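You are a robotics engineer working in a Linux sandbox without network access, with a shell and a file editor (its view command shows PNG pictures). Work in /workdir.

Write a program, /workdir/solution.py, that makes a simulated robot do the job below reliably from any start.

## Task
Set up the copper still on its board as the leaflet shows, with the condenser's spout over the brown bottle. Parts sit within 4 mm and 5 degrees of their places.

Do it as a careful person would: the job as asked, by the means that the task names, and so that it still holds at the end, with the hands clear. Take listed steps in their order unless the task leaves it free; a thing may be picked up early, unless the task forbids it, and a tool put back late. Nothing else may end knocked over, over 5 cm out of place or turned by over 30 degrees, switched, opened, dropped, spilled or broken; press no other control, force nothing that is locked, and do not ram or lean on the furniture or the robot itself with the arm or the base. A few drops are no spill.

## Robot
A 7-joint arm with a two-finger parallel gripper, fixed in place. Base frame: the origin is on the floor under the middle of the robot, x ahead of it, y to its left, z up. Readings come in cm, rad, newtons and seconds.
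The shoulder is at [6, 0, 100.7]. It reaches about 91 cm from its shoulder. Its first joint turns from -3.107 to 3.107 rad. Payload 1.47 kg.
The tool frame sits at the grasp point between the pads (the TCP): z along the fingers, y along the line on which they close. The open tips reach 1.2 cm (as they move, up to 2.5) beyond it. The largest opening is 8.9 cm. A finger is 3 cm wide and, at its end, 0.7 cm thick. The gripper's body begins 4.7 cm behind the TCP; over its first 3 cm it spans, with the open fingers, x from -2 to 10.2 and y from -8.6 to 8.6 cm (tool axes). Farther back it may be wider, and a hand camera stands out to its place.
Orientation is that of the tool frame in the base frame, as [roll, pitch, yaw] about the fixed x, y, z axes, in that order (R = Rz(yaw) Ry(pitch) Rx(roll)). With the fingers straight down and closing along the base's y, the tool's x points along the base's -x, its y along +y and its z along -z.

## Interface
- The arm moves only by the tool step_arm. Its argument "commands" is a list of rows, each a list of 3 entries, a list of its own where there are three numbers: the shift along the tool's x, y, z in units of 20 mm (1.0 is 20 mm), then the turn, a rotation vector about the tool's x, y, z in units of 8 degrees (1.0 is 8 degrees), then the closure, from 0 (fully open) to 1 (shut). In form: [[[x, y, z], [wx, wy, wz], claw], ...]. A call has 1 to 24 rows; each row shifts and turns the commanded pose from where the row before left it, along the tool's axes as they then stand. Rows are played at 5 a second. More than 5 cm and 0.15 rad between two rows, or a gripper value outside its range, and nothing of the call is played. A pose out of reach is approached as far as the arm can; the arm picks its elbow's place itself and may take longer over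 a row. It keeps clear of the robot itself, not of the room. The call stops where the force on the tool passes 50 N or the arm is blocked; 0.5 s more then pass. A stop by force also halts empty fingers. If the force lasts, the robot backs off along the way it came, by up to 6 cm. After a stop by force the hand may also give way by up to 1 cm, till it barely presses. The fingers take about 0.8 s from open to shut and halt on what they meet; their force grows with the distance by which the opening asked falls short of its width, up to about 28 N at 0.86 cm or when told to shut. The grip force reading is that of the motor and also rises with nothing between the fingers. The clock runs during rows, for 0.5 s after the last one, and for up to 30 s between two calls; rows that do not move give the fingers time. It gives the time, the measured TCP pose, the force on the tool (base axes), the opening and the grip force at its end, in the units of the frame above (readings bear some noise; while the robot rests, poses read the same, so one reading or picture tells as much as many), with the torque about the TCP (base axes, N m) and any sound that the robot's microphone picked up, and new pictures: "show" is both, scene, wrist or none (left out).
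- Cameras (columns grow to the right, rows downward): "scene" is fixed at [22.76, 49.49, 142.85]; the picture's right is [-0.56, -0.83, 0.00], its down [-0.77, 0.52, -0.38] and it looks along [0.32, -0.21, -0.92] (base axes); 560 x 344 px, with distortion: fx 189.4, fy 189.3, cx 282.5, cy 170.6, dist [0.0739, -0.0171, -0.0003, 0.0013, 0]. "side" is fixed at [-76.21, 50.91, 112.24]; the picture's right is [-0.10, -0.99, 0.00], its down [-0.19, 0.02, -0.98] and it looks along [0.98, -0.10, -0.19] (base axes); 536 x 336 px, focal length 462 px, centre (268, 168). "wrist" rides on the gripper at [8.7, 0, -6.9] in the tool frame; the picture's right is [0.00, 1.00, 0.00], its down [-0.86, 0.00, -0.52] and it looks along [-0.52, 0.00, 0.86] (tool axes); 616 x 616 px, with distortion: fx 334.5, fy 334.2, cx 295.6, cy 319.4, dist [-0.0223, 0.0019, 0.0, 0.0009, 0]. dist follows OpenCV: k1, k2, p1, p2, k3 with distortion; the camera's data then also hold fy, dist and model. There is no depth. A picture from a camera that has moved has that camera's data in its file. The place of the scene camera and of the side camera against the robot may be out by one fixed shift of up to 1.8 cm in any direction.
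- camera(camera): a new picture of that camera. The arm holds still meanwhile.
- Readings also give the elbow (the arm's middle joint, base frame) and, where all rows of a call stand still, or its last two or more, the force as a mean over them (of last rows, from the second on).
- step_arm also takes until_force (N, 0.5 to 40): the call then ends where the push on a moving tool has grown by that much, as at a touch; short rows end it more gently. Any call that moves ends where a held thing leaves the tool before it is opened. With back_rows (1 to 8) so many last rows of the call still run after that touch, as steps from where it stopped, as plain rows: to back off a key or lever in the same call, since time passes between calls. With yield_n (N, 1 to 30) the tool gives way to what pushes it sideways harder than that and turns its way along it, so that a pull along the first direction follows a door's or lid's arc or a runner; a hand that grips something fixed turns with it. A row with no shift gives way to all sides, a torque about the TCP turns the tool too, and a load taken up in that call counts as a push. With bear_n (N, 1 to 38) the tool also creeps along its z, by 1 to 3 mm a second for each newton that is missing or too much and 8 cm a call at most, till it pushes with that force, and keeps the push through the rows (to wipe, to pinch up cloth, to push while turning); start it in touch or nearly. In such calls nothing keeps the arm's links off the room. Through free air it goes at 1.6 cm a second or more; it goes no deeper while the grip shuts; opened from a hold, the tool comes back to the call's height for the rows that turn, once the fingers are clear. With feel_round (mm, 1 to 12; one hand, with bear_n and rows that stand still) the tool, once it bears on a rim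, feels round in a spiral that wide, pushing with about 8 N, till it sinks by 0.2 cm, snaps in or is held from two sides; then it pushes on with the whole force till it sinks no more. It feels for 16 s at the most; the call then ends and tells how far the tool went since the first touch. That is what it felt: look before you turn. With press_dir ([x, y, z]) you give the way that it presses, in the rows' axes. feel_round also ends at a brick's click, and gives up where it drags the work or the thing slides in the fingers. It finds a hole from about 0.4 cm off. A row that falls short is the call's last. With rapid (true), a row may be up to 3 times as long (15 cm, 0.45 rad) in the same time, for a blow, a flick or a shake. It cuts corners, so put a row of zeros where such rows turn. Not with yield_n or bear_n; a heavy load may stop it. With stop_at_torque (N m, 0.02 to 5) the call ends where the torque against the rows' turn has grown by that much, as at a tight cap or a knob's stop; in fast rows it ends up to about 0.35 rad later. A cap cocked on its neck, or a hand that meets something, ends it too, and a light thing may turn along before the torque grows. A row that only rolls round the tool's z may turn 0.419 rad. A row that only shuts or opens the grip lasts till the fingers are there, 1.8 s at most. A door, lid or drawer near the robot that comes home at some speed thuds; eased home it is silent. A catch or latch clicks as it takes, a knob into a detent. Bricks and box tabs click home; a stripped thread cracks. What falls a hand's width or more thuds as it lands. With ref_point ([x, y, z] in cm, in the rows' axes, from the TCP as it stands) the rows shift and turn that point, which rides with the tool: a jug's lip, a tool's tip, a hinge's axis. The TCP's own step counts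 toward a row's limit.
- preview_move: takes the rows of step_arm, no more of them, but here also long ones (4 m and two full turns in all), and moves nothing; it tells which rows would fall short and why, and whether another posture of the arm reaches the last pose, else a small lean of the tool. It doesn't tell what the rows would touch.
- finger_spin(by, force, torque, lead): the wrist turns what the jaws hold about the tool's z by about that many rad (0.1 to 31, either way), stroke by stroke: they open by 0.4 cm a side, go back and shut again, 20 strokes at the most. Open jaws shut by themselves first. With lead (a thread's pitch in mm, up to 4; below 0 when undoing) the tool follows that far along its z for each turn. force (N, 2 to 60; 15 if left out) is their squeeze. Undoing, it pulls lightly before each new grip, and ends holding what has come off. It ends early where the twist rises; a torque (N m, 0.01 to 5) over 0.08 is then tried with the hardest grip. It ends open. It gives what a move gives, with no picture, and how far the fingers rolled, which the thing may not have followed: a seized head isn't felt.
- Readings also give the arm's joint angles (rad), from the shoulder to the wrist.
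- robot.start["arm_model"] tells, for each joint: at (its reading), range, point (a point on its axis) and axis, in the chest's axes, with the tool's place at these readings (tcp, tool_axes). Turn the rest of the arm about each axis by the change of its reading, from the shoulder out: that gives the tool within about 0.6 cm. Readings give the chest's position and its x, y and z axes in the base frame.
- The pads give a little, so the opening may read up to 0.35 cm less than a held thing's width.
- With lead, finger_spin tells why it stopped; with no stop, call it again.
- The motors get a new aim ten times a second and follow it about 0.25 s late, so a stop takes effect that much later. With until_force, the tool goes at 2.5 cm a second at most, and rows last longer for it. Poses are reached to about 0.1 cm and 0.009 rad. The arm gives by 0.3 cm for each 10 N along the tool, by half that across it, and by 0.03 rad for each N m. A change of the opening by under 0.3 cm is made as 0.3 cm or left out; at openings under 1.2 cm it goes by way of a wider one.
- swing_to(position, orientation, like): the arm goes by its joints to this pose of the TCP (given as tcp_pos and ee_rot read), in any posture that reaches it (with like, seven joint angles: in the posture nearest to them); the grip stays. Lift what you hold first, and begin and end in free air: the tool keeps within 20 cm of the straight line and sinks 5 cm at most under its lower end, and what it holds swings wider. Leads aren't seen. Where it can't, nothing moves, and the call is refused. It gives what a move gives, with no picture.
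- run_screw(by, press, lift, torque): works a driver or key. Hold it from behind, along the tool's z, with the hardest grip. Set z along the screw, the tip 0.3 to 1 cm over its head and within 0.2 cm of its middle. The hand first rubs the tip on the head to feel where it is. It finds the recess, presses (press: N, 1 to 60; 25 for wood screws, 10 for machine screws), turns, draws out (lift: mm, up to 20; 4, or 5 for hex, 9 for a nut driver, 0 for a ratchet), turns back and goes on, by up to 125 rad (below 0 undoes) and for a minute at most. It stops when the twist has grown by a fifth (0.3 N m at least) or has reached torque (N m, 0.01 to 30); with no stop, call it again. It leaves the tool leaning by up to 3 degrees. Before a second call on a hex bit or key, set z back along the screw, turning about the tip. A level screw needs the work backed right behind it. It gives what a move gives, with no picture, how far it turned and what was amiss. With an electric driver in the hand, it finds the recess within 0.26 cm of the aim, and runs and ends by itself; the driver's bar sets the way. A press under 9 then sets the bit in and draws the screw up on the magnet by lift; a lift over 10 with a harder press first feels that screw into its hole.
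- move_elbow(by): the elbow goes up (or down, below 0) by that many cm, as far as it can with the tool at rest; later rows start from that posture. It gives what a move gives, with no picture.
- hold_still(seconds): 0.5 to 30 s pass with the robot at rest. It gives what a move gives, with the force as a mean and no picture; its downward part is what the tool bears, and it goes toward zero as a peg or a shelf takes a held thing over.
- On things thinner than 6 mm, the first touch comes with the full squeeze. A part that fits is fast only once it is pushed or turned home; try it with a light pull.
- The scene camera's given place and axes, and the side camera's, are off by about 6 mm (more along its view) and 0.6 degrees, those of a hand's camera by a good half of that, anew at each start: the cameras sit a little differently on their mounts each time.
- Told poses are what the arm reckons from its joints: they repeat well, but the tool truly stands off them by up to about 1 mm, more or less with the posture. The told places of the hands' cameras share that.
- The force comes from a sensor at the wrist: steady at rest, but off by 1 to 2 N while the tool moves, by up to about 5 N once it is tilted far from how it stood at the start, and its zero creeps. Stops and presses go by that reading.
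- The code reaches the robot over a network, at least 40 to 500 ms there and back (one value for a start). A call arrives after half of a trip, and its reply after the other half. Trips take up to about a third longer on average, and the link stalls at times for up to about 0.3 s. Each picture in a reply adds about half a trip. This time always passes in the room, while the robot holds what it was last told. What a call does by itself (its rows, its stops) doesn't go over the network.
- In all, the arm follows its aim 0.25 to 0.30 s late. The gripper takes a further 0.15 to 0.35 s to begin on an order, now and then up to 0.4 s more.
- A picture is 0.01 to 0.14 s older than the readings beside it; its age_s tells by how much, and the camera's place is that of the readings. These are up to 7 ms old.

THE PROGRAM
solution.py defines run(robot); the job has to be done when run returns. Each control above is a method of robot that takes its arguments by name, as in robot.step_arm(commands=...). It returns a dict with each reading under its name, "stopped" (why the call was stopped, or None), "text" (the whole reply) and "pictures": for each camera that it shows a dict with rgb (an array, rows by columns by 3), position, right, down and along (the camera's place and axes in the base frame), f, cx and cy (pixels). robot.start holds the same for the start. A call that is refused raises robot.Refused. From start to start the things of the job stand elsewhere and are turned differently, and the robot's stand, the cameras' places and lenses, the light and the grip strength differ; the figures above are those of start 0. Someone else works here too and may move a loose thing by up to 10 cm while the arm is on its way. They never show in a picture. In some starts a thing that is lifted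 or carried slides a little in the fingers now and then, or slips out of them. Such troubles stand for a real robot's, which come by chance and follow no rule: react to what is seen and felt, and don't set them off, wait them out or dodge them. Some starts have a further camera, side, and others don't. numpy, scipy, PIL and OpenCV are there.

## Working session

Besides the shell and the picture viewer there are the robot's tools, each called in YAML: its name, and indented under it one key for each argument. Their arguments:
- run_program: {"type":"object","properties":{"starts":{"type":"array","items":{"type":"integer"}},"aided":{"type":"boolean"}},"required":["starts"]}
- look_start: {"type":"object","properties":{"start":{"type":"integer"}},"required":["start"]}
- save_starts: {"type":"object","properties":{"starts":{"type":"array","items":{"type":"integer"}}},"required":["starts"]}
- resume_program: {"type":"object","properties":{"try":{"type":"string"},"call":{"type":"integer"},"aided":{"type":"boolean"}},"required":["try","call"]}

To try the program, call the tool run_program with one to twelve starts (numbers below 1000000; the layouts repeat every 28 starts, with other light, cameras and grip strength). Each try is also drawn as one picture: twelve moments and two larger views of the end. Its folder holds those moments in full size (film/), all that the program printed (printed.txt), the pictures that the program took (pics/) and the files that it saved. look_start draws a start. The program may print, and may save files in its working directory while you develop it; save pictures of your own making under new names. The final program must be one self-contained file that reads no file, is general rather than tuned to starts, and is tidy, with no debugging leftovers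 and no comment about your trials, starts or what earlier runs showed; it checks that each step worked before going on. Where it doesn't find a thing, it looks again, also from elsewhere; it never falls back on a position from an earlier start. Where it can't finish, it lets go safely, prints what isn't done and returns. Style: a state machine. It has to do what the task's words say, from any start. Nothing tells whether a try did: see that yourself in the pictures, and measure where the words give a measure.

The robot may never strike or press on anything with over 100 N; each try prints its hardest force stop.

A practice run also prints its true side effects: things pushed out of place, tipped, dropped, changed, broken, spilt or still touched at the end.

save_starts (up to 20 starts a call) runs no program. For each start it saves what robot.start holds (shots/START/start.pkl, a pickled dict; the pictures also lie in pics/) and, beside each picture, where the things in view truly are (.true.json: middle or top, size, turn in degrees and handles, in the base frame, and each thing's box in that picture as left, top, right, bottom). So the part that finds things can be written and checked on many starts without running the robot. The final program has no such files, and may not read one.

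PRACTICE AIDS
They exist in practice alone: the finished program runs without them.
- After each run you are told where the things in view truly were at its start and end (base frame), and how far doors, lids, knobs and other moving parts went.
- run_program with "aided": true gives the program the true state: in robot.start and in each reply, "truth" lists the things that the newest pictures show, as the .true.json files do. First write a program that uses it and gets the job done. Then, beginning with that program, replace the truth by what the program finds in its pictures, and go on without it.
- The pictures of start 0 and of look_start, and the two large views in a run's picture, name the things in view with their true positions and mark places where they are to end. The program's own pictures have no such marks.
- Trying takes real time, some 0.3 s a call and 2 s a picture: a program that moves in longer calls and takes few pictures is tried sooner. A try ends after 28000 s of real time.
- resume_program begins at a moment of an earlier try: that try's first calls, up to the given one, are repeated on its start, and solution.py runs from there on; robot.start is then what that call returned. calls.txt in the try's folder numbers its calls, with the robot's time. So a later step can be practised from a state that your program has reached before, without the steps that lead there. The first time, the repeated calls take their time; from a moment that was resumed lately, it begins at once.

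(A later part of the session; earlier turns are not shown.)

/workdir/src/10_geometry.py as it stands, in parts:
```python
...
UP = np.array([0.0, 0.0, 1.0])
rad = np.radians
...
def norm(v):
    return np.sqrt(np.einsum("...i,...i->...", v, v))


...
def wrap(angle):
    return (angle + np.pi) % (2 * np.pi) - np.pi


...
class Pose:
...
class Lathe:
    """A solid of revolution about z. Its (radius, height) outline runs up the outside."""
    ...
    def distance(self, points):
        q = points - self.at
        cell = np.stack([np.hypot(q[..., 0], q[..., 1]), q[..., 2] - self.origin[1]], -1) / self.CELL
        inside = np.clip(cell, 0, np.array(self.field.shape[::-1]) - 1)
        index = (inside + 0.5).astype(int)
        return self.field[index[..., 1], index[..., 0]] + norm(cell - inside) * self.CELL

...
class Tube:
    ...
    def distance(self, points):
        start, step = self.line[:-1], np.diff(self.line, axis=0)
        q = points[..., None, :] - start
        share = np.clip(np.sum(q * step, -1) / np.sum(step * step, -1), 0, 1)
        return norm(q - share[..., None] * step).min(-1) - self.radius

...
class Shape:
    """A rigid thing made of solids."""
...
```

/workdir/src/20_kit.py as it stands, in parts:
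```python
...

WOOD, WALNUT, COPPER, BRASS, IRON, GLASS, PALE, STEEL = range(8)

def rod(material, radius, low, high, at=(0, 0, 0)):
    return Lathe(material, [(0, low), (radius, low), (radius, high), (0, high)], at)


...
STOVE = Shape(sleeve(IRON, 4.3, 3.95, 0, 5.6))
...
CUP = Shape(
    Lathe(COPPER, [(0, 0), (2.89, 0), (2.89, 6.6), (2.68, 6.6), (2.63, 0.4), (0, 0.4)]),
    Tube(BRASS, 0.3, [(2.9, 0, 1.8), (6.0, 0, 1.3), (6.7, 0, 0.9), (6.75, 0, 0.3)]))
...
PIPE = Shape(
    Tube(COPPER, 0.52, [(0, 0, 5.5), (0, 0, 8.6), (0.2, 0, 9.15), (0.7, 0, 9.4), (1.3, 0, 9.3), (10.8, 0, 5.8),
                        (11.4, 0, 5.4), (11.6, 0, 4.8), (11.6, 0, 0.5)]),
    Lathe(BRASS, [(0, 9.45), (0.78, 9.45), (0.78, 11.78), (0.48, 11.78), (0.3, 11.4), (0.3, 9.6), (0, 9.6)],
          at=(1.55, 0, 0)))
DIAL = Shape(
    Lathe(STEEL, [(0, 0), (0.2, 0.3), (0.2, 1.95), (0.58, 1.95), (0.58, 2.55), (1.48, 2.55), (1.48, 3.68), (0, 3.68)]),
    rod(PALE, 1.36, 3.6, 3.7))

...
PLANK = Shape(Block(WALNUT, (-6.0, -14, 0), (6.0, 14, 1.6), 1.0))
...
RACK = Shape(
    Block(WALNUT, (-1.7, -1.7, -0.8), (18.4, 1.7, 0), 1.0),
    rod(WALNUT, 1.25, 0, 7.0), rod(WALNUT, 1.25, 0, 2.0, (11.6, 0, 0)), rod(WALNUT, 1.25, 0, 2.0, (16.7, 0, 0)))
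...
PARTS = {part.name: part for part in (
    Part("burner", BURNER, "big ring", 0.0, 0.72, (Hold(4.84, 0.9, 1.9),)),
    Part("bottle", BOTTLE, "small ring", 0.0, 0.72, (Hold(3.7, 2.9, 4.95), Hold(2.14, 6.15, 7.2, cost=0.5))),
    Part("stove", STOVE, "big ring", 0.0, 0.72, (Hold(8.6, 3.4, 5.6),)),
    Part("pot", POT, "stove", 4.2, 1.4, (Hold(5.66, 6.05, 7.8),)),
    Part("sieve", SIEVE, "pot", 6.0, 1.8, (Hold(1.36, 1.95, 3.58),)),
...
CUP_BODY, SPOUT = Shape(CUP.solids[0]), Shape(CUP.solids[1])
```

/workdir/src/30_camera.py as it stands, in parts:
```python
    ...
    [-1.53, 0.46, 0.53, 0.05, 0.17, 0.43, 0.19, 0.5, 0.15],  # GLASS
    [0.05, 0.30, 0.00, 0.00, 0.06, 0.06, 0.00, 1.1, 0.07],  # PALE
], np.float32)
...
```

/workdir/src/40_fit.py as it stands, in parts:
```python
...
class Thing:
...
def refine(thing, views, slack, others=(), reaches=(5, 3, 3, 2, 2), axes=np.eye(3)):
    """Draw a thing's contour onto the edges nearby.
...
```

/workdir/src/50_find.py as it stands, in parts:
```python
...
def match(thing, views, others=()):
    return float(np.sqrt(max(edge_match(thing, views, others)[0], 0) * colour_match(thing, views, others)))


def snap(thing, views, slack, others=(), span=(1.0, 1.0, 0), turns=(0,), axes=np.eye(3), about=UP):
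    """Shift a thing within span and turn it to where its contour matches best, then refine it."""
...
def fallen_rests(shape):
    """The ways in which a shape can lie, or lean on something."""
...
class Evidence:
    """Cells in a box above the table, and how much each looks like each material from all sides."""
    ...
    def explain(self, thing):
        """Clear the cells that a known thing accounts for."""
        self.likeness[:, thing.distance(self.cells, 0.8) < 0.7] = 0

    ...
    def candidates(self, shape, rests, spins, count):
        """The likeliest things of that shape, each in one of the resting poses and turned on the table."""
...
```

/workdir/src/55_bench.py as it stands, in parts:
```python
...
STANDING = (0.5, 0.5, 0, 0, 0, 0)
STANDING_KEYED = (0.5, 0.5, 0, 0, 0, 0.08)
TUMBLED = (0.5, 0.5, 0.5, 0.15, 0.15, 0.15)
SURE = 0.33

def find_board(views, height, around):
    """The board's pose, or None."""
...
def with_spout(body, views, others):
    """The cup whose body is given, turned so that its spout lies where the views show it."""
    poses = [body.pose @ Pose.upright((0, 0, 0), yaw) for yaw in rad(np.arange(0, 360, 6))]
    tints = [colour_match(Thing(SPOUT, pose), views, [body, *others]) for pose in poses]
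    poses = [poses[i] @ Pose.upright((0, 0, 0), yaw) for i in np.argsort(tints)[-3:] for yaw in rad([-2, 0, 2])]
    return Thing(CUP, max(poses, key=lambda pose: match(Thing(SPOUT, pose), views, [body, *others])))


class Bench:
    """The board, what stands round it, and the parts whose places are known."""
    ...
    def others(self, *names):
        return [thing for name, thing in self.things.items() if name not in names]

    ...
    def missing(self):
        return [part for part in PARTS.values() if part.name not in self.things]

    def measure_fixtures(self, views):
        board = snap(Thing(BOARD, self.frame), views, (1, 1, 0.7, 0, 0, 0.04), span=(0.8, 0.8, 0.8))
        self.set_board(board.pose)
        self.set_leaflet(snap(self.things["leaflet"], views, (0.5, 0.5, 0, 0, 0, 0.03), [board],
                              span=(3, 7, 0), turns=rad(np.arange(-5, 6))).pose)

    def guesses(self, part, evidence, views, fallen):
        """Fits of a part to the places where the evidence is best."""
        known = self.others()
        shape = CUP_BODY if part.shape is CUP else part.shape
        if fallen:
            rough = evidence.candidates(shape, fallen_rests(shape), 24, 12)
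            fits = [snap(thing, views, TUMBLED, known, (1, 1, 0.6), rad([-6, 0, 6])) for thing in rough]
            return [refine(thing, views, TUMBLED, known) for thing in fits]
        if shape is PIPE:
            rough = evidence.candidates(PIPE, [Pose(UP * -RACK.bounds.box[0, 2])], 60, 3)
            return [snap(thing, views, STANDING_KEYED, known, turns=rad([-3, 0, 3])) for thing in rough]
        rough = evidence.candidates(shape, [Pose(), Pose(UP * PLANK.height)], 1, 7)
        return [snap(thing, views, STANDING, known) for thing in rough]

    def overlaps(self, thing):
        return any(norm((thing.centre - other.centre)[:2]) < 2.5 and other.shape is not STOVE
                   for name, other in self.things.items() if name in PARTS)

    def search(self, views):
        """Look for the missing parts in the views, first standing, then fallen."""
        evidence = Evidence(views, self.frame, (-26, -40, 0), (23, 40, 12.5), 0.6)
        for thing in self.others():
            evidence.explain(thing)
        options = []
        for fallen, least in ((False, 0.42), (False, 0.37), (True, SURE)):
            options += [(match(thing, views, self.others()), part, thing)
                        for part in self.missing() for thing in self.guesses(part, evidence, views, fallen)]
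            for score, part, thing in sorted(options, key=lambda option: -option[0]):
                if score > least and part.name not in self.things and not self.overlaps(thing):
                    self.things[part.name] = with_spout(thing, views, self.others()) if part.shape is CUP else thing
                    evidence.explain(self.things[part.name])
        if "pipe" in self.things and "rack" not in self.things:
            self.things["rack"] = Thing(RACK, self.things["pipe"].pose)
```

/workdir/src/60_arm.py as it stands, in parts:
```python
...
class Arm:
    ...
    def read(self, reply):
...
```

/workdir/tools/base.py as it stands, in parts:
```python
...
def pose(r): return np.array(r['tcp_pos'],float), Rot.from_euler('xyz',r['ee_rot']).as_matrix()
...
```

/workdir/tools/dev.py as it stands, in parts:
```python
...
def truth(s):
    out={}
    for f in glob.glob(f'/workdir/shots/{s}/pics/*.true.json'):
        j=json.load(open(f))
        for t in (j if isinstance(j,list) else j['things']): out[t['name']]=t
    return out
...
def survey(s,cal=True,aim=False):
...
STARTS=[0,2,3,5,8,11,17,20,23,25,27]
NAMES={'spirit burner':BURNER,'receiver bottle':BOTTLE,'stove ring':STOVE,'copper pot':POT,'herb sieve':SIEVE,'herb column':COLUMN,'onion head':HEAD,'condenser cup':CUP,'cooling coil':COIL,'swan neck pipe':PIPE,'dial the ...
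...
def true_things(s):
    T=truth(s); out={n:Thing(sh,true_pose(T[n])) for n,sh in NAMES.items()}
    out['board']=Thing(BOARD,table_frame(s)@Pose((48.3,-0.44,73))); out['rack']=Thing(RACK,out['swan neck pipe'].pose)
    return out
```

View /workdir/view/a.jpg

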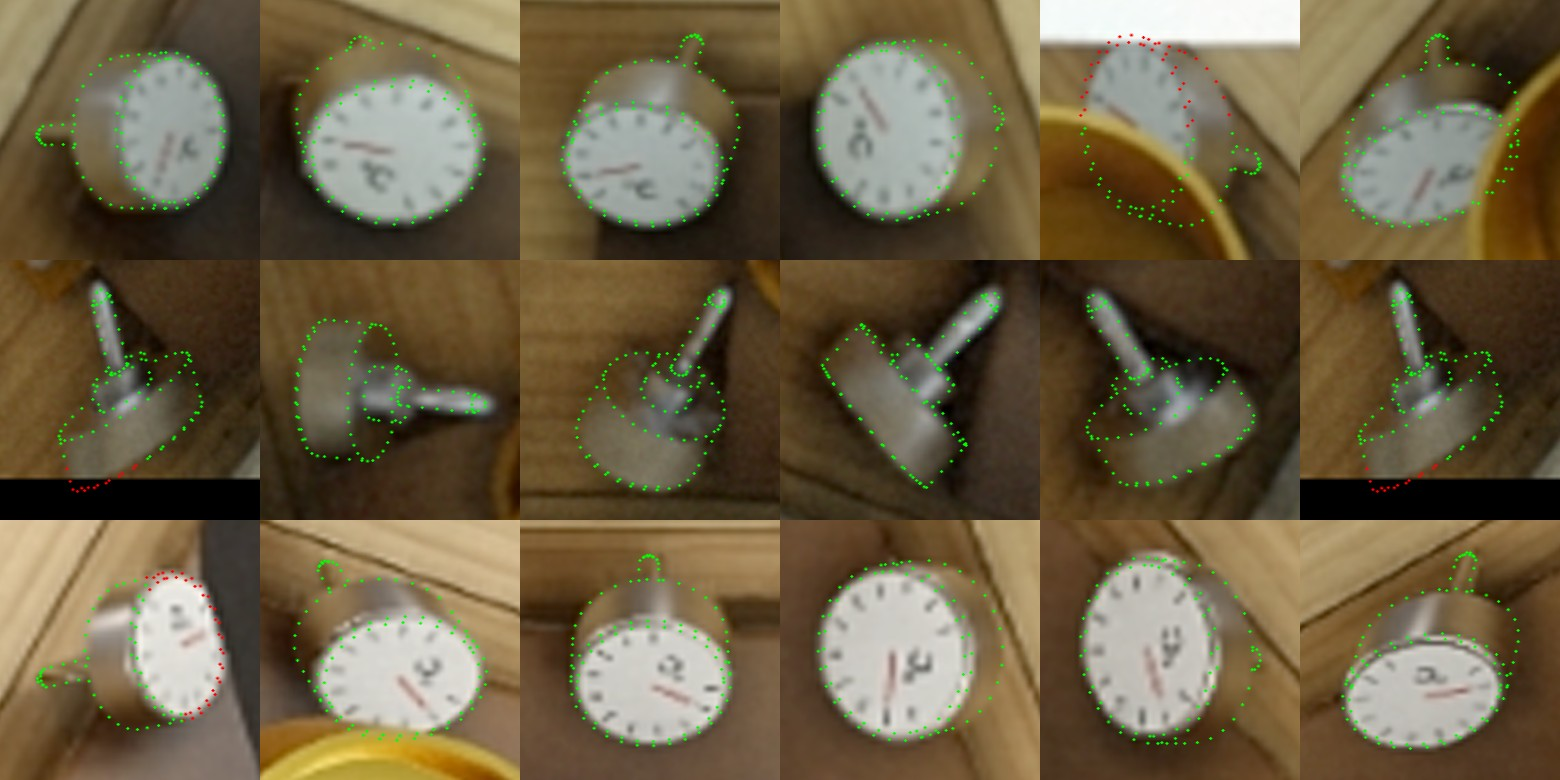

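```bash
cd /workdir; python - <<'E'
s=open('/workdir/src/20_kit.py').read()
s=s.replace("PALE, STEEL = range(8)","PALE = range(7)")
s=s.replace("""DIAL = Shape(
    Lathe(STEEL, [(0, 0), (0.2, 0.3), (0.2, 1.95), (0.58, 1.95), (0.58, 2.55), (1.48, 2.55), (1.48, 3.68), (0, 3.68)]),
    rod(PALE, 1.36, 3.6, 3.7))""","""DIAL = Shape(
    Lathe(PALE, [(0, 0), (0.2, 0.15), (0.2, 1.95), (0.58, 1.95), (0.58, 2.55), (1.48, 2.55), (1.48, 3.68), (0, 3.68)]))""")
open('/workdir/src/20_kit.py','w').write(s)
s=open('/workdir/src/30_camera.py').read()
s=s.replace("[0.05, 0.30, 0.00, 0.00, 0.06, 0.06, 0.00, 1.1, 0.07]","[-0.05, 0.40, 0.02, -0.03, 0.07, 0.09, 0.00, 1.2, 0.08]")
open('/workdir/src/30_camera.py','w').write(s)
s=open('/workdir/src/55_bench.py').read()
a=s.index("    def guesses")
s=s[:a]+'''    def guesses(self, part, evidence, views, fallen):
        """Fits of a part to the places where the evidence is best."""
        known, fits = self.others(), []
        shape = CUP_BODY if part.shape is CUP else part.shape
        if fallen:
            for thing in evidence.candidates(shape, fallen_rests(shape), 24, 14):
                thing = snap(thing, views, TUMBLED, known, (1, 1, 0.6), rad([-6, 0, 6]))
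                fits.append(refine(thing, views, TUMBLED, known))
            return [thing for thing in fits if thing.pose.lean > rad(10)]
        if shape is PIPE:
            rough = evidence.candidates(PIPE, [Pose(UP * -RACK.bounds.box[0, 2])], 60, 3)
            return [snap(thing, views, STANDING_KEYED, known, turns=rad([-3, 0, 3])) for thing in rough]
        for lift in (0, PLANK.height):
            for thing in evidence.candidates(shape, [Pose(UP * lift)], 1, 6):
                if not lift or self.things["plank"].distance(thing.pose.p, 1.0) < 0.3:
                    fits.append(snap(thing, views, STANDING, known))
        return fits

    def overlaps(self, thing):
        skin = thing.pose(thing.shape.skin)
        return any(norm((thing.centre - other.centre)[:2]) < 2.2 and other.shape is not STOVE and name in PARTS
                   or np.mean(other.distance(skin, 0.0) < -0.3) > 0.15 for name, other in self.things.items())

    def accept(self, part, thing, views):
        self.things[part.name] = with_spout(thing, views, self.others()) if thing.shape is CUP_BODY else thing
        if part.shape is PIPE and "rack" not in self.things:
            self.things["rack"] = Thing(RACK, thing.pose)

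    def search(self, views):
        """Look for the missing parts, first standing, then fallen. Returns the doubtful finds, the best first."""
        evidence = Evidence(views, self.frame, (-26, -40, 0), (23, 40, 12.5), 0.6)
        for thing in self.others():
            evidence.explain(thing)
        options = []
        for fallen in (False, False, True):
            options += [(match(thing, views, self.others()), part, thing)
                        for part in self.missing() for thing in self.guesses(part, evidence, views, fallen)]
            options.sort(key=lambda option: -option[0])
            for score, part, thing in options:
                settled = fallen or part.shape is not DIAL  # on its point, it looks much as it does leaning
                if score > SURE and settled and part.name not in self.things and not self.overlaps(thing):
                    self.accept(part, thing, views)
                    evidence.explain(self.things[part.name])
        return [(part, thing) for score, part, thing in options
                if score > DOUBTFUL and part.name not in self.things and not self.overlaps(thing)]
'''
s=s.replace("SURE = 0.33","# How well a fit has to match the pictures.\nSURE, LIKELY, DOUBTFUL = 0.38, 0.30, 0.2")
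open('/workdir/src/55_bench.py','w').write(s)
E
cat > tools/t_survey.py <<'E'
exec(open('/workdir/tools/dev.py').read())
for s in STARTS:
    m,V=survey(s); T=true_things(s); t=time.time()
    f=find_board(V[:3],73.6,V[1].pose.p); b=Bench(f); t1=time.time(); b.measure_fixtures(V); t2=time.time(); D=b.search(V[3:]); out=[]
    for (n,sh),p in zip(NAMES.items(),PARTS):
        th=b.things.get(p)
        if th is None: out.append(p+' MISSING '+str([(round(norm(x.centre-truth(s)[n]['centre']),1),round(np.degrees(x.pose.lean)),round(match(x,V[3:],b.others()),2)) for q,x in D if q.name==p][:4])); continue
        tr=truth(s)[n]; e=norm(th.pose.p-T[n].pose.p) if tr['tilt']<5 else norm(th.centre-tr['centre'])
        out.append('%s %.1f/%d'%(p[:4],e,100*match(th,V[3:],b.others(p)))+(' y%.0f'%np.degrees(wrap(th.pose.yaw-T[n].pose.yaw)) if PARTS[p].keyed else '')+(' lean%.0f(%d)'%(np.degrees(th.pose.lean),tr['tilt']) if th.pose.lean>.02 or tr['tilt']>2 else ''))
    print('%2d'%s,*out,'%.0f %.0f %.0f'%(t1-t,t2-t1,time.time()-t2))
E
python tools/t_survey.py
```

```text
 0 burn 0.2/53 bott 0.1/43 stov 0.2/56 pot 0.1/53 siev 0.2/64 colu 0.2/42 head 0.1/51 cup 0.2/47 y1 coil 0.2/47 pipe 0.1/45 y0 thermometer MISSING [] 2 1 7
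 2 burn 0.0/51 bott 0.0/42 stov 0.0/55 pot 0.1/53 siev 0.1/65 colu 0.1/54 head 0.1/52 cup 0.1/49 y-0 coil 0.0/47 pipe 0.0/46 y0 ther 0.1/60 1 1 6
 3 burn 0.1/51 bott 0.2/38 stov 0.1/49 pot 0.1/51 siev 0.1/57 colu 0.1/54 head 0.1/50 cup 0.2/46 y2 coil 0.2/44 pipe 0.1/44 y0 thermometer MISSING [] 2 1 6Traceback (most recent call last):
  File "/workdir/tools/t_survey.py", line 4, in <module>
    f=find_board(V[:3],73.6,V[1].pose.p); b=Bench(f); t1=time.time(); b.measure_fixtures(V); t2=time.time(); D=b.search(V[3:]); out=[]
                                            ~~~~~^^^
  File "/workdir/src/55_bench.py", line 37, in __init__
    self.set_board(frame)
    ~~~~~~~~~~~~~~^^^^^^^
  File "/workdir/src/55_bench.py", line 42, in set_board
    self.things.update({name: Thing(shape, frame @ Pose(at)) for name, (shape, at) in FITTINGS.items()})
                                           ~~~~~~^~~~~~~~~~
TypeError: unsupported operand type(s) for @: 'NoneType' and 'Pose'
```

```bash
cd /workdir; ls; ls src tools runs; wc -l src/*.py; cat src/10_geometry.py src/20_kit.py
```

```text
pics
runs
shots
solution.py
src
start0
tools
view
runs:
002_start1
004_start1
005_start1
006_start1
007_start1
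008_start0
008_start3
009_start11
009_start14
009_start17
009_start2
009_start20
009_start23
009_start25
009_start27
009_start5
009_start8

src:
10_geometry.py
20_kit.py
30_camera.py
35_calibrate.py
40_fit.py
50_find.py
55_bench.py
60_arm.py
70_plan.py

tools:
base.py
cam.py
corr1.npy
dev.py
dims.py
fit1.py
mount0.npy
mount11.npy
mount17.npy
mount2.npy
mount20.npy
mount23.npy
mount25.npy
mount27.npy
mount3.npy
mount5.npy
mount8.npy
rect.py
summ.py
t_survey.py
  277 src/10_geometry.py
  116 src/20_kit.py
  158 src/30_camera.py
   89 src/35_calibrate.py
   70 src/40_fit.py
  124 src/50_find.py
  106 src/55_bench.py
  162 src/60_arm.py
  100 src/70_plan.py
 1202 total
import copy
import itertools
from collections import Counter
from dataclasses import dataclass

import cv2
import numpy as np
from scipy.interpolate import CubicSpline
from scipy.optimize import least_squares
from scipy.sparse.csgraph import dijkstra
from scipy.spatial import ConvexHull
from scipy.spatial.transform import Rotation

# ---------------------------------------------------------------------------
# Geometry (cm and rad throughout)
# ---------------------------------------------------------------------------

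UP = np.array([0.0, 0.0, 1.0])
rad = np.radians


def vec(*values):
    return np.array(values, float)


def norm(v):
    return np.sqrt(np.einsum("...i,...i->...", v, v))


def unit(v):
    return v / np.maximum(norm(v), 1e-9)[..., None]


def wrap(angle):
    return (angle + np.pi) % (2 * np.pi) - np.pi


def rotation(vector):
    return cv2.Rodrigues(np.asarray(vector, float))[0]


def angle_between(a, b):
    return float(np.arctan2(norm(np.cross(a, b)), a @ b))


def turn_onto(a, b):
    """The least rotation that takes direction a to direction b."""
    axis = np.cross(a, b)
    if norm(axis) < 1e-6:
        axis = np.cross(a, vec(0.6, 0.8, 0.1))
    return rotation(unit(axis) * angle_between(a, b))


def level(heading, length=1.0):
    return length * vec(np.cos(heading), np.sin(heading), 0.0)


class Pose:
    def __init__(self, p=(0, 0, 0), R=None):
        self.p = np.array(p, float)
        self.R = np.eye(3) if R is None else np.array(R, float)

    @staticmethod
    def upright(p, yaw=0.0):
        return Pose(p, rotation(UP * yaw))

    def __call__(self, points):
        return np.asarray(points, float) @ self.R.T + self.p

    def __matmul__(self, other):
        return Pose(self(other.p), self.R @ other.R)

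    def local(self, points):
        return (np.asarray(points, float) - self.p) @ self.R

    def inverse(self):
        return Pose(-self.p @ self.R, self.R.T)

    def shifted(self, by):
        return Pose(self.p + by, self.R)

    def turned(self, R, about):
        return Pose(about + R @ (self.p - about), R @ self.R)

    @property
    def axis(self):
        return self.R[:, 2]

    @property
    def yaw(self):
        return float(np.arctan2(self.R[1, 0], self.R[0, 0]))

    @property
    def lean(self):
        return angle_between(self.axis, UP)


def subdivide(points, spacing):
    """A polyline with points added so that no piece is longer than spacing."""
    points = np.asarray(points, float)
    pieces = [np.linspace(a, b, int(np.ceil(norm(b - a) / spacing - 1e-6)), endpoint=False)
              for a, b in zip(points, points[1:])]
    return np.vstack(pieces + [points[-1:]])


def curve(*points):
    """A smooth line through the points."""
    points = np.array(points, float)
    length = np.r_[0, np.cumsum(norm(np.diff(points, axis=0)))]
    return list(CubicSpline(length, points)(np.linspace(0, length[-1], int(length[-1] / 0.3) + 2)))


def circles(rings, spacing):
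    """Points round (radius, height) rings: the ring of each, and its way out and along."""
    counts = np.clip((2 * np.pi * rings[:, 0] / spacing).astype(int), 12, 72) * (rings[:, 0] > 0.05)
    ring = np.repeat(np.arange(len(rings)), counts)
    phi = np.concatenate([np.arange(n) * 2 * np.pi / max(n, 1) for n in counts])
    out = np.c_[np.cos(phi), np.sin(phi), 0 * phi]
    return out * rings[ring, :1] + UP * rings[ring, 1:], ring, out, np.cross(UP, out)


class Lathe:
    """A solid of revolution about z. Its (radius, height) outline runs up the outside."""

    CELL = 0.025

    def __init__(self, material, outline, at=(0, 0, 0)):
        self.material, self.at = material, vec(*at)
        self.outline = outline = np.array(outline, float)
        self.ring = subdivide(np.vstack([outline, outline[:1]]), 0.35)[:-1]
        step = np.roll(self.ring, -1, 0) - self.ring
        self.middle, self.way = self.ring + step / 2, unit(step)
        self.normal = self.way[:, ::-1] * [1, -1]
        self.corner = np.sum(self.way * np.roll(self.way, 1, 0), 1) < np.cos(rad(33))
        self.rim = circles(self.ring, 0.3)
        reach, low, high = outline[:, 0].max(), outline[:, 1].min(), outline[:, 1].max()
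        self.box = self.at + [[-reach, -reach, low], [reach, reach, high]]
        self.origin = vec(0, low - 2)
        solid = np.zeros((int((high - low + 4) / self.CELL), int((reach + 2) / self.CELL)), np.uint8)
        cv2.fillPoly(solid, [np.round((outline - self.origin) / self.CELL).astype(np.int32)], 1)
        self.field = self.CELL * (cv2.distanceTransform(1 - solid, cv2.DIST_L2, 5)
                                  - np.maximum(cv2.distanceTransform(solid, cv2.DIST_L2, 5) - 1, 0))

    def distance(self, points):
        q = points - self.at
        cell = np.stack([np.hypot(q[..., 0], q[..., 1]), q[..., 2] - self.origin[1]], -1) / self.CELL
        inside = np.clip(cell, 0, np.array(self.field.shape[::-1]) - 1)
        index = (inside + 0.5).astype(int)
        return self.field[index[..., 1], index[..., 0]] + norm(cell - inside) * self.CELL

    def contour(self, eye):
        """Points and tangents of the rims and of the outline seen from eye."""
        eye = eye - self.at
        points, ring, out, along = self.rim
        offset = self.normal[:, 1] * (eye[2] - self.middle[:, 1]) - self.normal[:, 0] * self.middle[:, 0]
        toward = out @ eye
        after = self.normal[ring, 0] * toward + offset[ring] > 0
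        before = self.normal[ring - 1, 0] * toward + offset[ring - 1] > 0
        shown = np.where(self.corner[ring], after | before, after != before)
        cosine = -offset / np.maximum(self.normal[:, 0] * np.hypot(eye[0], eye[1]), 1e-6)
        side = np.tile(np.flatnonzero((np.abs(cosine) < 1) & (self.normal[:, 0] > 0.2)), 2)
        phi = np.arctan2(eye[1], eye[0]) + np.arccos(cosine[side]) * np.repeat([1, -1], len(side) // 2)
        out = np.c_[np.cos(phi), np.sin(phi), 0 * phi]
        limb = out * self.middle[side, :1] + UP * self.middle[side, 1:]
        return (np.vstack([points[shown], limb]) + self.at,
                np.vstack([along[shown], out * self.way[side, :1] + UP * self.way[side, 1:]]))

    def surface(self):
        points, ring, out, _ = circles(self.middle[::2], 0.7)
        normal = self.normal[::2][ring]
        return points + self.at, out * normal[:, :1] + UP * normal[:, 1:]


class Tube:
    """A round bar along a polyline."""

    def __init__(self, material, radius, line):
        self.material, self.radius, self.line = material, radius, np.array(line, float)
        dense = subdivide(self.line, 0.3)
        self.middle, self.way = (dense[1:] + dense[:-1]) / 2, unit(np.diff(dense, axis=0))
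        self.box = np.array([self.line.min(0) - radius, self.line.max(0) + radius])

    def distance(self, points):
        start, step = self.line[:-1], np.diff(self.line, axis=0)
        q = points[..., None, :] - start
        share = np.clip(np.sum(q * step, -1) / np.sum(step * step, -1), 0, 1)
        return norm(q - share[..., None] * step).min(-1) - self.radius

    def contour(self, eye):
        across = unit(np.cross(self.way, eye - self.middle)) * self.radius
        return np.vstack([self.middle + across, self.middle - across]), np.vstack([self.way] * 2)

    def surface(self):
        middle, way = self.middle[::2], self.way[::2]
        u = unit(np.cross(way, vec(0.01, 1, 0)))
        normal = np.vstack([np.cos(a) * u + np.sin(a) * np.cross(way, u) for a in np.arange(6) * np.pi / 3])
        return np.tile(middle, (6, 1)) + self.radius * normal, normal


class Block:
    """A box between two corners."""

    def __init__(self, material, low, high, spacing=0.6):
        self.material, self.box, self.spacing = material, np.sort(np.array([low, high], float), 0), spacing

    def distance(self, points):
        q = np.abs(points - self.box.mean(0)) - (self.box[1] - self.box[0]) / 2
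        return norm(np.maximum(q, 0)) + np.minimum(q.max(-1), 0)

    def ticks(self, axis, spacing):
        edges = np.linspace(*self.box[:, axis], int(np.ceil(np.ptp(self.box[:, axis]) / spacing)) + 1)
        return (edges[1:] + edges[:-1]) / 2

    def contour(self, eye):
        lines = [np.array(list(itertools.product(
            *[self.ticks(k, self.spacing) if k == axis else self.box[:, k] for k in range(3)])))
            for axis in range(3)]
        return np.vstack(lines), np.repeat(np.eye(3), [len(line) for line in lines], 0)

    def surface(self):
        faces = [np.array(list(itertools.product(
            *[[self.box[end, k]] if k == axis else self.ticks(k, 2 * self.spacing) for k in range(3)])))
            for end in range(2) for axis in range(3)]
        return np.vstack(faces), np.repeat(np.vstack([-np.eye(3), np.eye(3)]), [len(f) for f in faces], 0)


class Shape:
    """A rigid thing made of solids."""

    def __init__(self, *solids):
        self.solids = solids
        corners = np.vstack([solid.box for solid in solids])
        self.bounds = Block(None, corners.min(0), corners.max(0))
        self.centre = self.bounds.box.mean(0)
        self.height = self.bounds.box[1, 2]
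        skins = [solid.surface() for solid in solids]
        points, normals = (np.vstack(column) for column in zip(*skins))
        materials = np.repeat([solid.material for solid in solids], [len(skin[0]) for skin in skins])
        bare = self.distance(points + 0.08 * normals) > 0.02
        self.skin, self.normals, self.materials = points[bare], normals[bare], materials[bare]

    def distance(self, points, within=0.3):
        """Signed distance to the surface, cut off at within."""
        flat = points.reshape(-1, 3)
        result = np.full(len(flat), float(within))
        for solid in self.solids:
            near = np.flatnonzero(((flat > solid.box[0] - within) & (flat < solid.box[1] + within)).all(1))
            if len(near):
                result[near] = np.minimum(result[near], solid.distance(flat[near]))
        return result.reshape(points.shape[:-1])

    def hides(self, points, eye):
        """Which points this shape covers as seen from eye."""
        ray = unit(eye - points)
        with np.errstate(divide="ignore", invalid="ignore"):
            crossing = (self.bounds.box[:, None] - points) / ray
        enter = np.maximum(np.nanmax(crossing.min(0), 1), 0.1)
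        leave = np.minimum(np.nanmin(crossing.max(0), 1), norm(eye - points))
        through = np.flatnonzero(leave > enter)
        hidden = np.zeros(len(points), bool)
        if len(through):
            steps = enter[through, None] + (leave - enter)[through, None] * np.linspace(0, 1, 40) ** 1.4
            probes = points[through, None] + steps[..., None] * ray[through, None]
            hidden[through] = self.distance(probes, 0.0).min(1) < -0.04
        return hidden

    def contour(self, eye):
        points, tangents = (np.vstack(column) for column in zip(*[s.contour(eye) for s in self.solids]))
        shown = ~self.hides(points, eye) & (self.distance(points, 0.0) > -0.04)
        return points[shown], tangents[shown]

    def face(self, eye):
        """Surface points seen from eye: place, material and the area each shows."""
        area = np.sum(self.normals * unit(eye - self.skin), 1)
        front = np.flatnonzero(area > 0.25)
        front = front[~self.hides(self.skin[front], eye)]
        return self.skin[front], self.materials[front], area[front]


# ---------------------------------------------------------------------------
# The kit. Each shape has its origin in the middle of its foot and z up.
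# ---------------------------------------------------------------------------

WOOD, WALNUT, COPPER, BRASS, IRON, GLASS, PALE = range(7)


def rod(material, radius, low, high, at=(0, 0, 0)):
    return Lathe(material, [(0, low), (radius, low), (radius, high), (0, high)], at)


def sleeve(material, outer, inner, low, high, at=(0, 0, 0)):
    return Lathe(material, [(inner, low), (outer, low), (outer, high), (inner, high)], at)


BURNER = Shape(
    Lathe(BRASS, [(0, 0), (2.42, 0), (2.42, 1.9), (2.32, 2.12), (1.06, 2.6), (1.06, 3.38), (0, 3.38)]),
    rod(PALE, 0.32, 3.38, 4.22))
BOTTLE = Shape(
    Lathe(GLASS, [(0, 0), (1.85, 0), (1.85, 4.95), (1.07, 6.15), (1.07, 7.2), (0.83, 7.2), (0.83, 3), (0, 3)]))
STOVE = Shape(sleeve(IRON, 4.3, 3.95, 0, 5.6))
POT = Shape(
    Lathe(COPPER, [(0, 0), (3.7, 0), (3.7, 0.6),
                   *curve((4.3, 0.6), (4.8, 1.8), (4.93, 2.8), (4.45, 4.5), (2.83, 5.85)),
                   (2.83, 7.8), (2.62, 7.8), (2.55, 6.0), (1.92, 6.0), (1.92, 5.6), (4.4, 3.5), (0, 0.4)]))
SIEVE = Shape(rod(PALE, 2.4, 0, 0.2), rod(PALE, 0.28, 0.2, 2.25), rod(BRASS, 0.68, 2.25, 3.58))
COLUMN = Shape(
    sleeve(BRASS, 2.39, 2.03, 0, 1.0),
    Lathe(COPPER, [(2.03, 1.0), (2.8, 1.0), (2.82, 5.2), (2.64, 5.2), (2.52, 4.7), (2.52, 1.2), (2.03, 1.2)]))
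HEAD = Shape(
    rod(BRASS, 2.4, 0, 1.0),
    Lathe(COPPER, [(0, 1), *curve((2.86, 1), (3.3, 1.8), (3.45, 2.55), (3.02, 3.65), (2.02, 4.42), (1.04, 5.13)),
                   (0.97, 5.62), (0, 5.62)]),
    Lathe(BRASS, [(0, 5.62), (0.96, 5.62), (0.96, 7.22), (0.83, 7.22), (0.64, 6.8), (0.64, 5.7), (0, 5.7)]))
CUP = Shape(
    Lathe(COPPER, [(0, 0), (2.89, 0), (2.89, 6.6), (2.68, 6.6), (2.63, 0.4), (0, 0.4)]),
    Tube(BRASS, 0.3, [(2.9, 0, 1.8), (6.0, 0, 1.3), (6.7, 0, 0.9), (6.75, 0, 0.3)]))
COIL = Shape(
    sleeve(COPPER, 2.4, 1.82, 0, 5.5),
    Lathe(BRASS, [(0, 6.9), (0.96, 6.9), (0.96, 9.02), (0.83, 9.02), (0.64, 8.6), (0.64, 7.4), (0, 7.4)]))
PIPE = Shape(
    Tube(COPPER, 0.52, [(0, 0, 5.5), (0, 0, 8.6), (0.2, 0, 9.15), (0.7, 0, 9.4), (1.3, 0, 9.3), (10.8, 0, 5.8),
                        (11.4, 0, 5.4), (11.6, 0, 4.8), (11.6, 0, 0.5)]),
    Lathe(BRASS, [(0, 9.45), (0.78, 9.45), (0.78, 11.78), (0.48, 11.78), (0.3, 11.4), (0.3, 9.6), (0, 9.6)],
          at=(1.55, 0, 0)))
DIAL = Shape(
    Lathe(PALE, [(0, 0), (0.2, 0.15), (0.2, 1.95), (0.58, 1.95), (0.58, 2.55), (1.48, 2.55), (1.48, 3.68), (0, 3.68)]))

# The board's frame: origin under its middle, y along it to the burner's ring, x to the leaflet.
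PLANK = Shape(Block(WALNUT, (-6.0, -14, 0), (6.0, 14, 1.6), 1.0))
BIG_RING = Shape(Lathe(BRASS, [(2.58, 0), (3.81, 0), (3.81, 0.38), (3.62, 0.72), (2.8, 0.72), (2.58, 0.38)]))
SMALL_RING = Shape(Lathe(BRASS, [(2.0, 0), (2.34, 0), (2.34, 0.72), (2.17, 0.72), (2.0, 0.35)]))
STAND = Shape(Lathe(BRASS, [(0, 0), (2.0, 0), (2.0, 0.38), (0.88, 1.15), (0.88, 7.5), (3.5, 7.5), (3.5, 9.1),
                            (3.3, 9.1), (3.05, 8.5), (3.05, 8.0), (0, 8.0)]))
FITTINGS = {"plank": (PLANK, (0, 0, 0)), "big ring": (BIG_RING, (0, 7.35, 1.6)),
            "stand": (STAND, (0, -4.18, 1.6)), "small ring": (SMALL_RING, (0, -11.13, 1.6))}
BOARD = Shape(PLANK.solids[0], *[Lathe(BRASS, shape.solids[0].outline, at)
                                 for shape, at in FITTINGS.values() if shape is not PLANK])

# The rack, in the frame of the pipe that stands in it.
RACK = Shape(
    Block(WALNUT, (-1.7, -1.7, -0.8), (18.4, 1.7, 0), 1.0),
    rod(WALNUT, 1.25, 0, 7.0), rod(WALNUT, 1.25, 0, 2.0, (11.6, 0, 0)), rod(WALNUT, 1.25, 0, 2.0, (16.7, 0, 0)))

# The leaflet's frame: origin in the middle of its lower edge, y along that edge, z up its face.
LEAFLET = Shape(Block(PALE, (0, -21, 0), (0.4, 21, 30.5), 1.5))
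LEAFLET_LEAN = rad(18.3)
LEAFLET_PROP = Shape(Block(PALE, (0.5, -21, 0), (6, 21, 20), 5.0), Block(PALE, (6, -21, 0), (13.5, 21, 8), 5.0))

# What the arm keeps out of round the board: table, wall, window sill, counter, and what stands on the counter.
SURROUNDINGS = Shape(*[Block(WOOD, low, high, 50.0) for low, high in (
    ((-22.8, -36.5, -5), (21.5, 37.2, 0)),
    ((21.0, -90, -5), (40, 90, 90)),
    ((15.0, 8.5, 19), (21.5, 90, 28)),
    ((-45, -90, -5), (21.5, -36.6, 18.2)),
    ((-35, -90, 18), (21.5, -46, 43)))])


@dataclass(frozen=True)
class Hold:
    """A round stretch of a part that the fingers can take, between the heights low and high."""
    width: float
    low: float
    high: float
    out: float = 0.0  # how far along the part's x the stretch lies
    aside: float = 0.0  # how far beside the part's axis the fingers close, to take a wall
    cost: float = 0.0


@dataclass(frozen=True)
class Part:
    name: str
    shape: Shape
    base: str  # what it goes on
    seat: float  # the height of its foot over the foot of its base
    depth: float  # how far it goes in
    holds: tuple
    keyed: bool = False  # whether its turn about its own axis matters


PARTS = {part.name: part for part in (
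    Part("burner", BURNER, "big ring", 0.0, 0.72, (Hold(4.84, 0.9, 1.9),)),
    Part("bottle", BOTTLE, "small ring", 0.0, 0.72, (Hold(3.7, 2.9, 4.95), Hold(2.14, 6.15, 7.2, cost=0.5))),
    Part("stove", STOVE, "big ring", 0.0, 0.72, (Hold(8.6, 3.4, 5.6),)),
    Part("pot", POT, "stove", 4.2, 1.4, (Hold(5.66, 6.05, 7.8),)),
    Part("sieve", SIEVE, "pot", 6.0, 1.8, (Hold(1.36, 1.95, 3.58),)),
    Part("column", COLUMN, "pot", 6.8, 1.0, (Hold(5.64, 2.7, 5.2),)),
    Part("head", HEAD, "column", 4.2, 1.0, (Hold(1.92, 5.4, 7.22),)),
    Part("cup", CUP, "stand", 8.0, 1.1, (Hold(5.78, 4.0, 6.6),), keyed=True),
    Part("coil", COIL, "cup", 0.4, 6.2, (Hold(1.92, 7.0, 9.02),)),
    Part("pipe", PIPE, "coil", 7.4, 1.6, (Hold(1.56, 10.15, 11.78, out=1.55),), keyed=True),
    Part("thermometer", DIAL, "pipe", 9.83, 1.95, (Hold(2.96, 2.1, 3.68),)))}
PIPE_SPAN, WELL = 11.6, vec(1.55, 0, 0)
CUP_BODY, SPOUT = Shape(CUP.solids[0]), Shape(CUP.solids[1])
```

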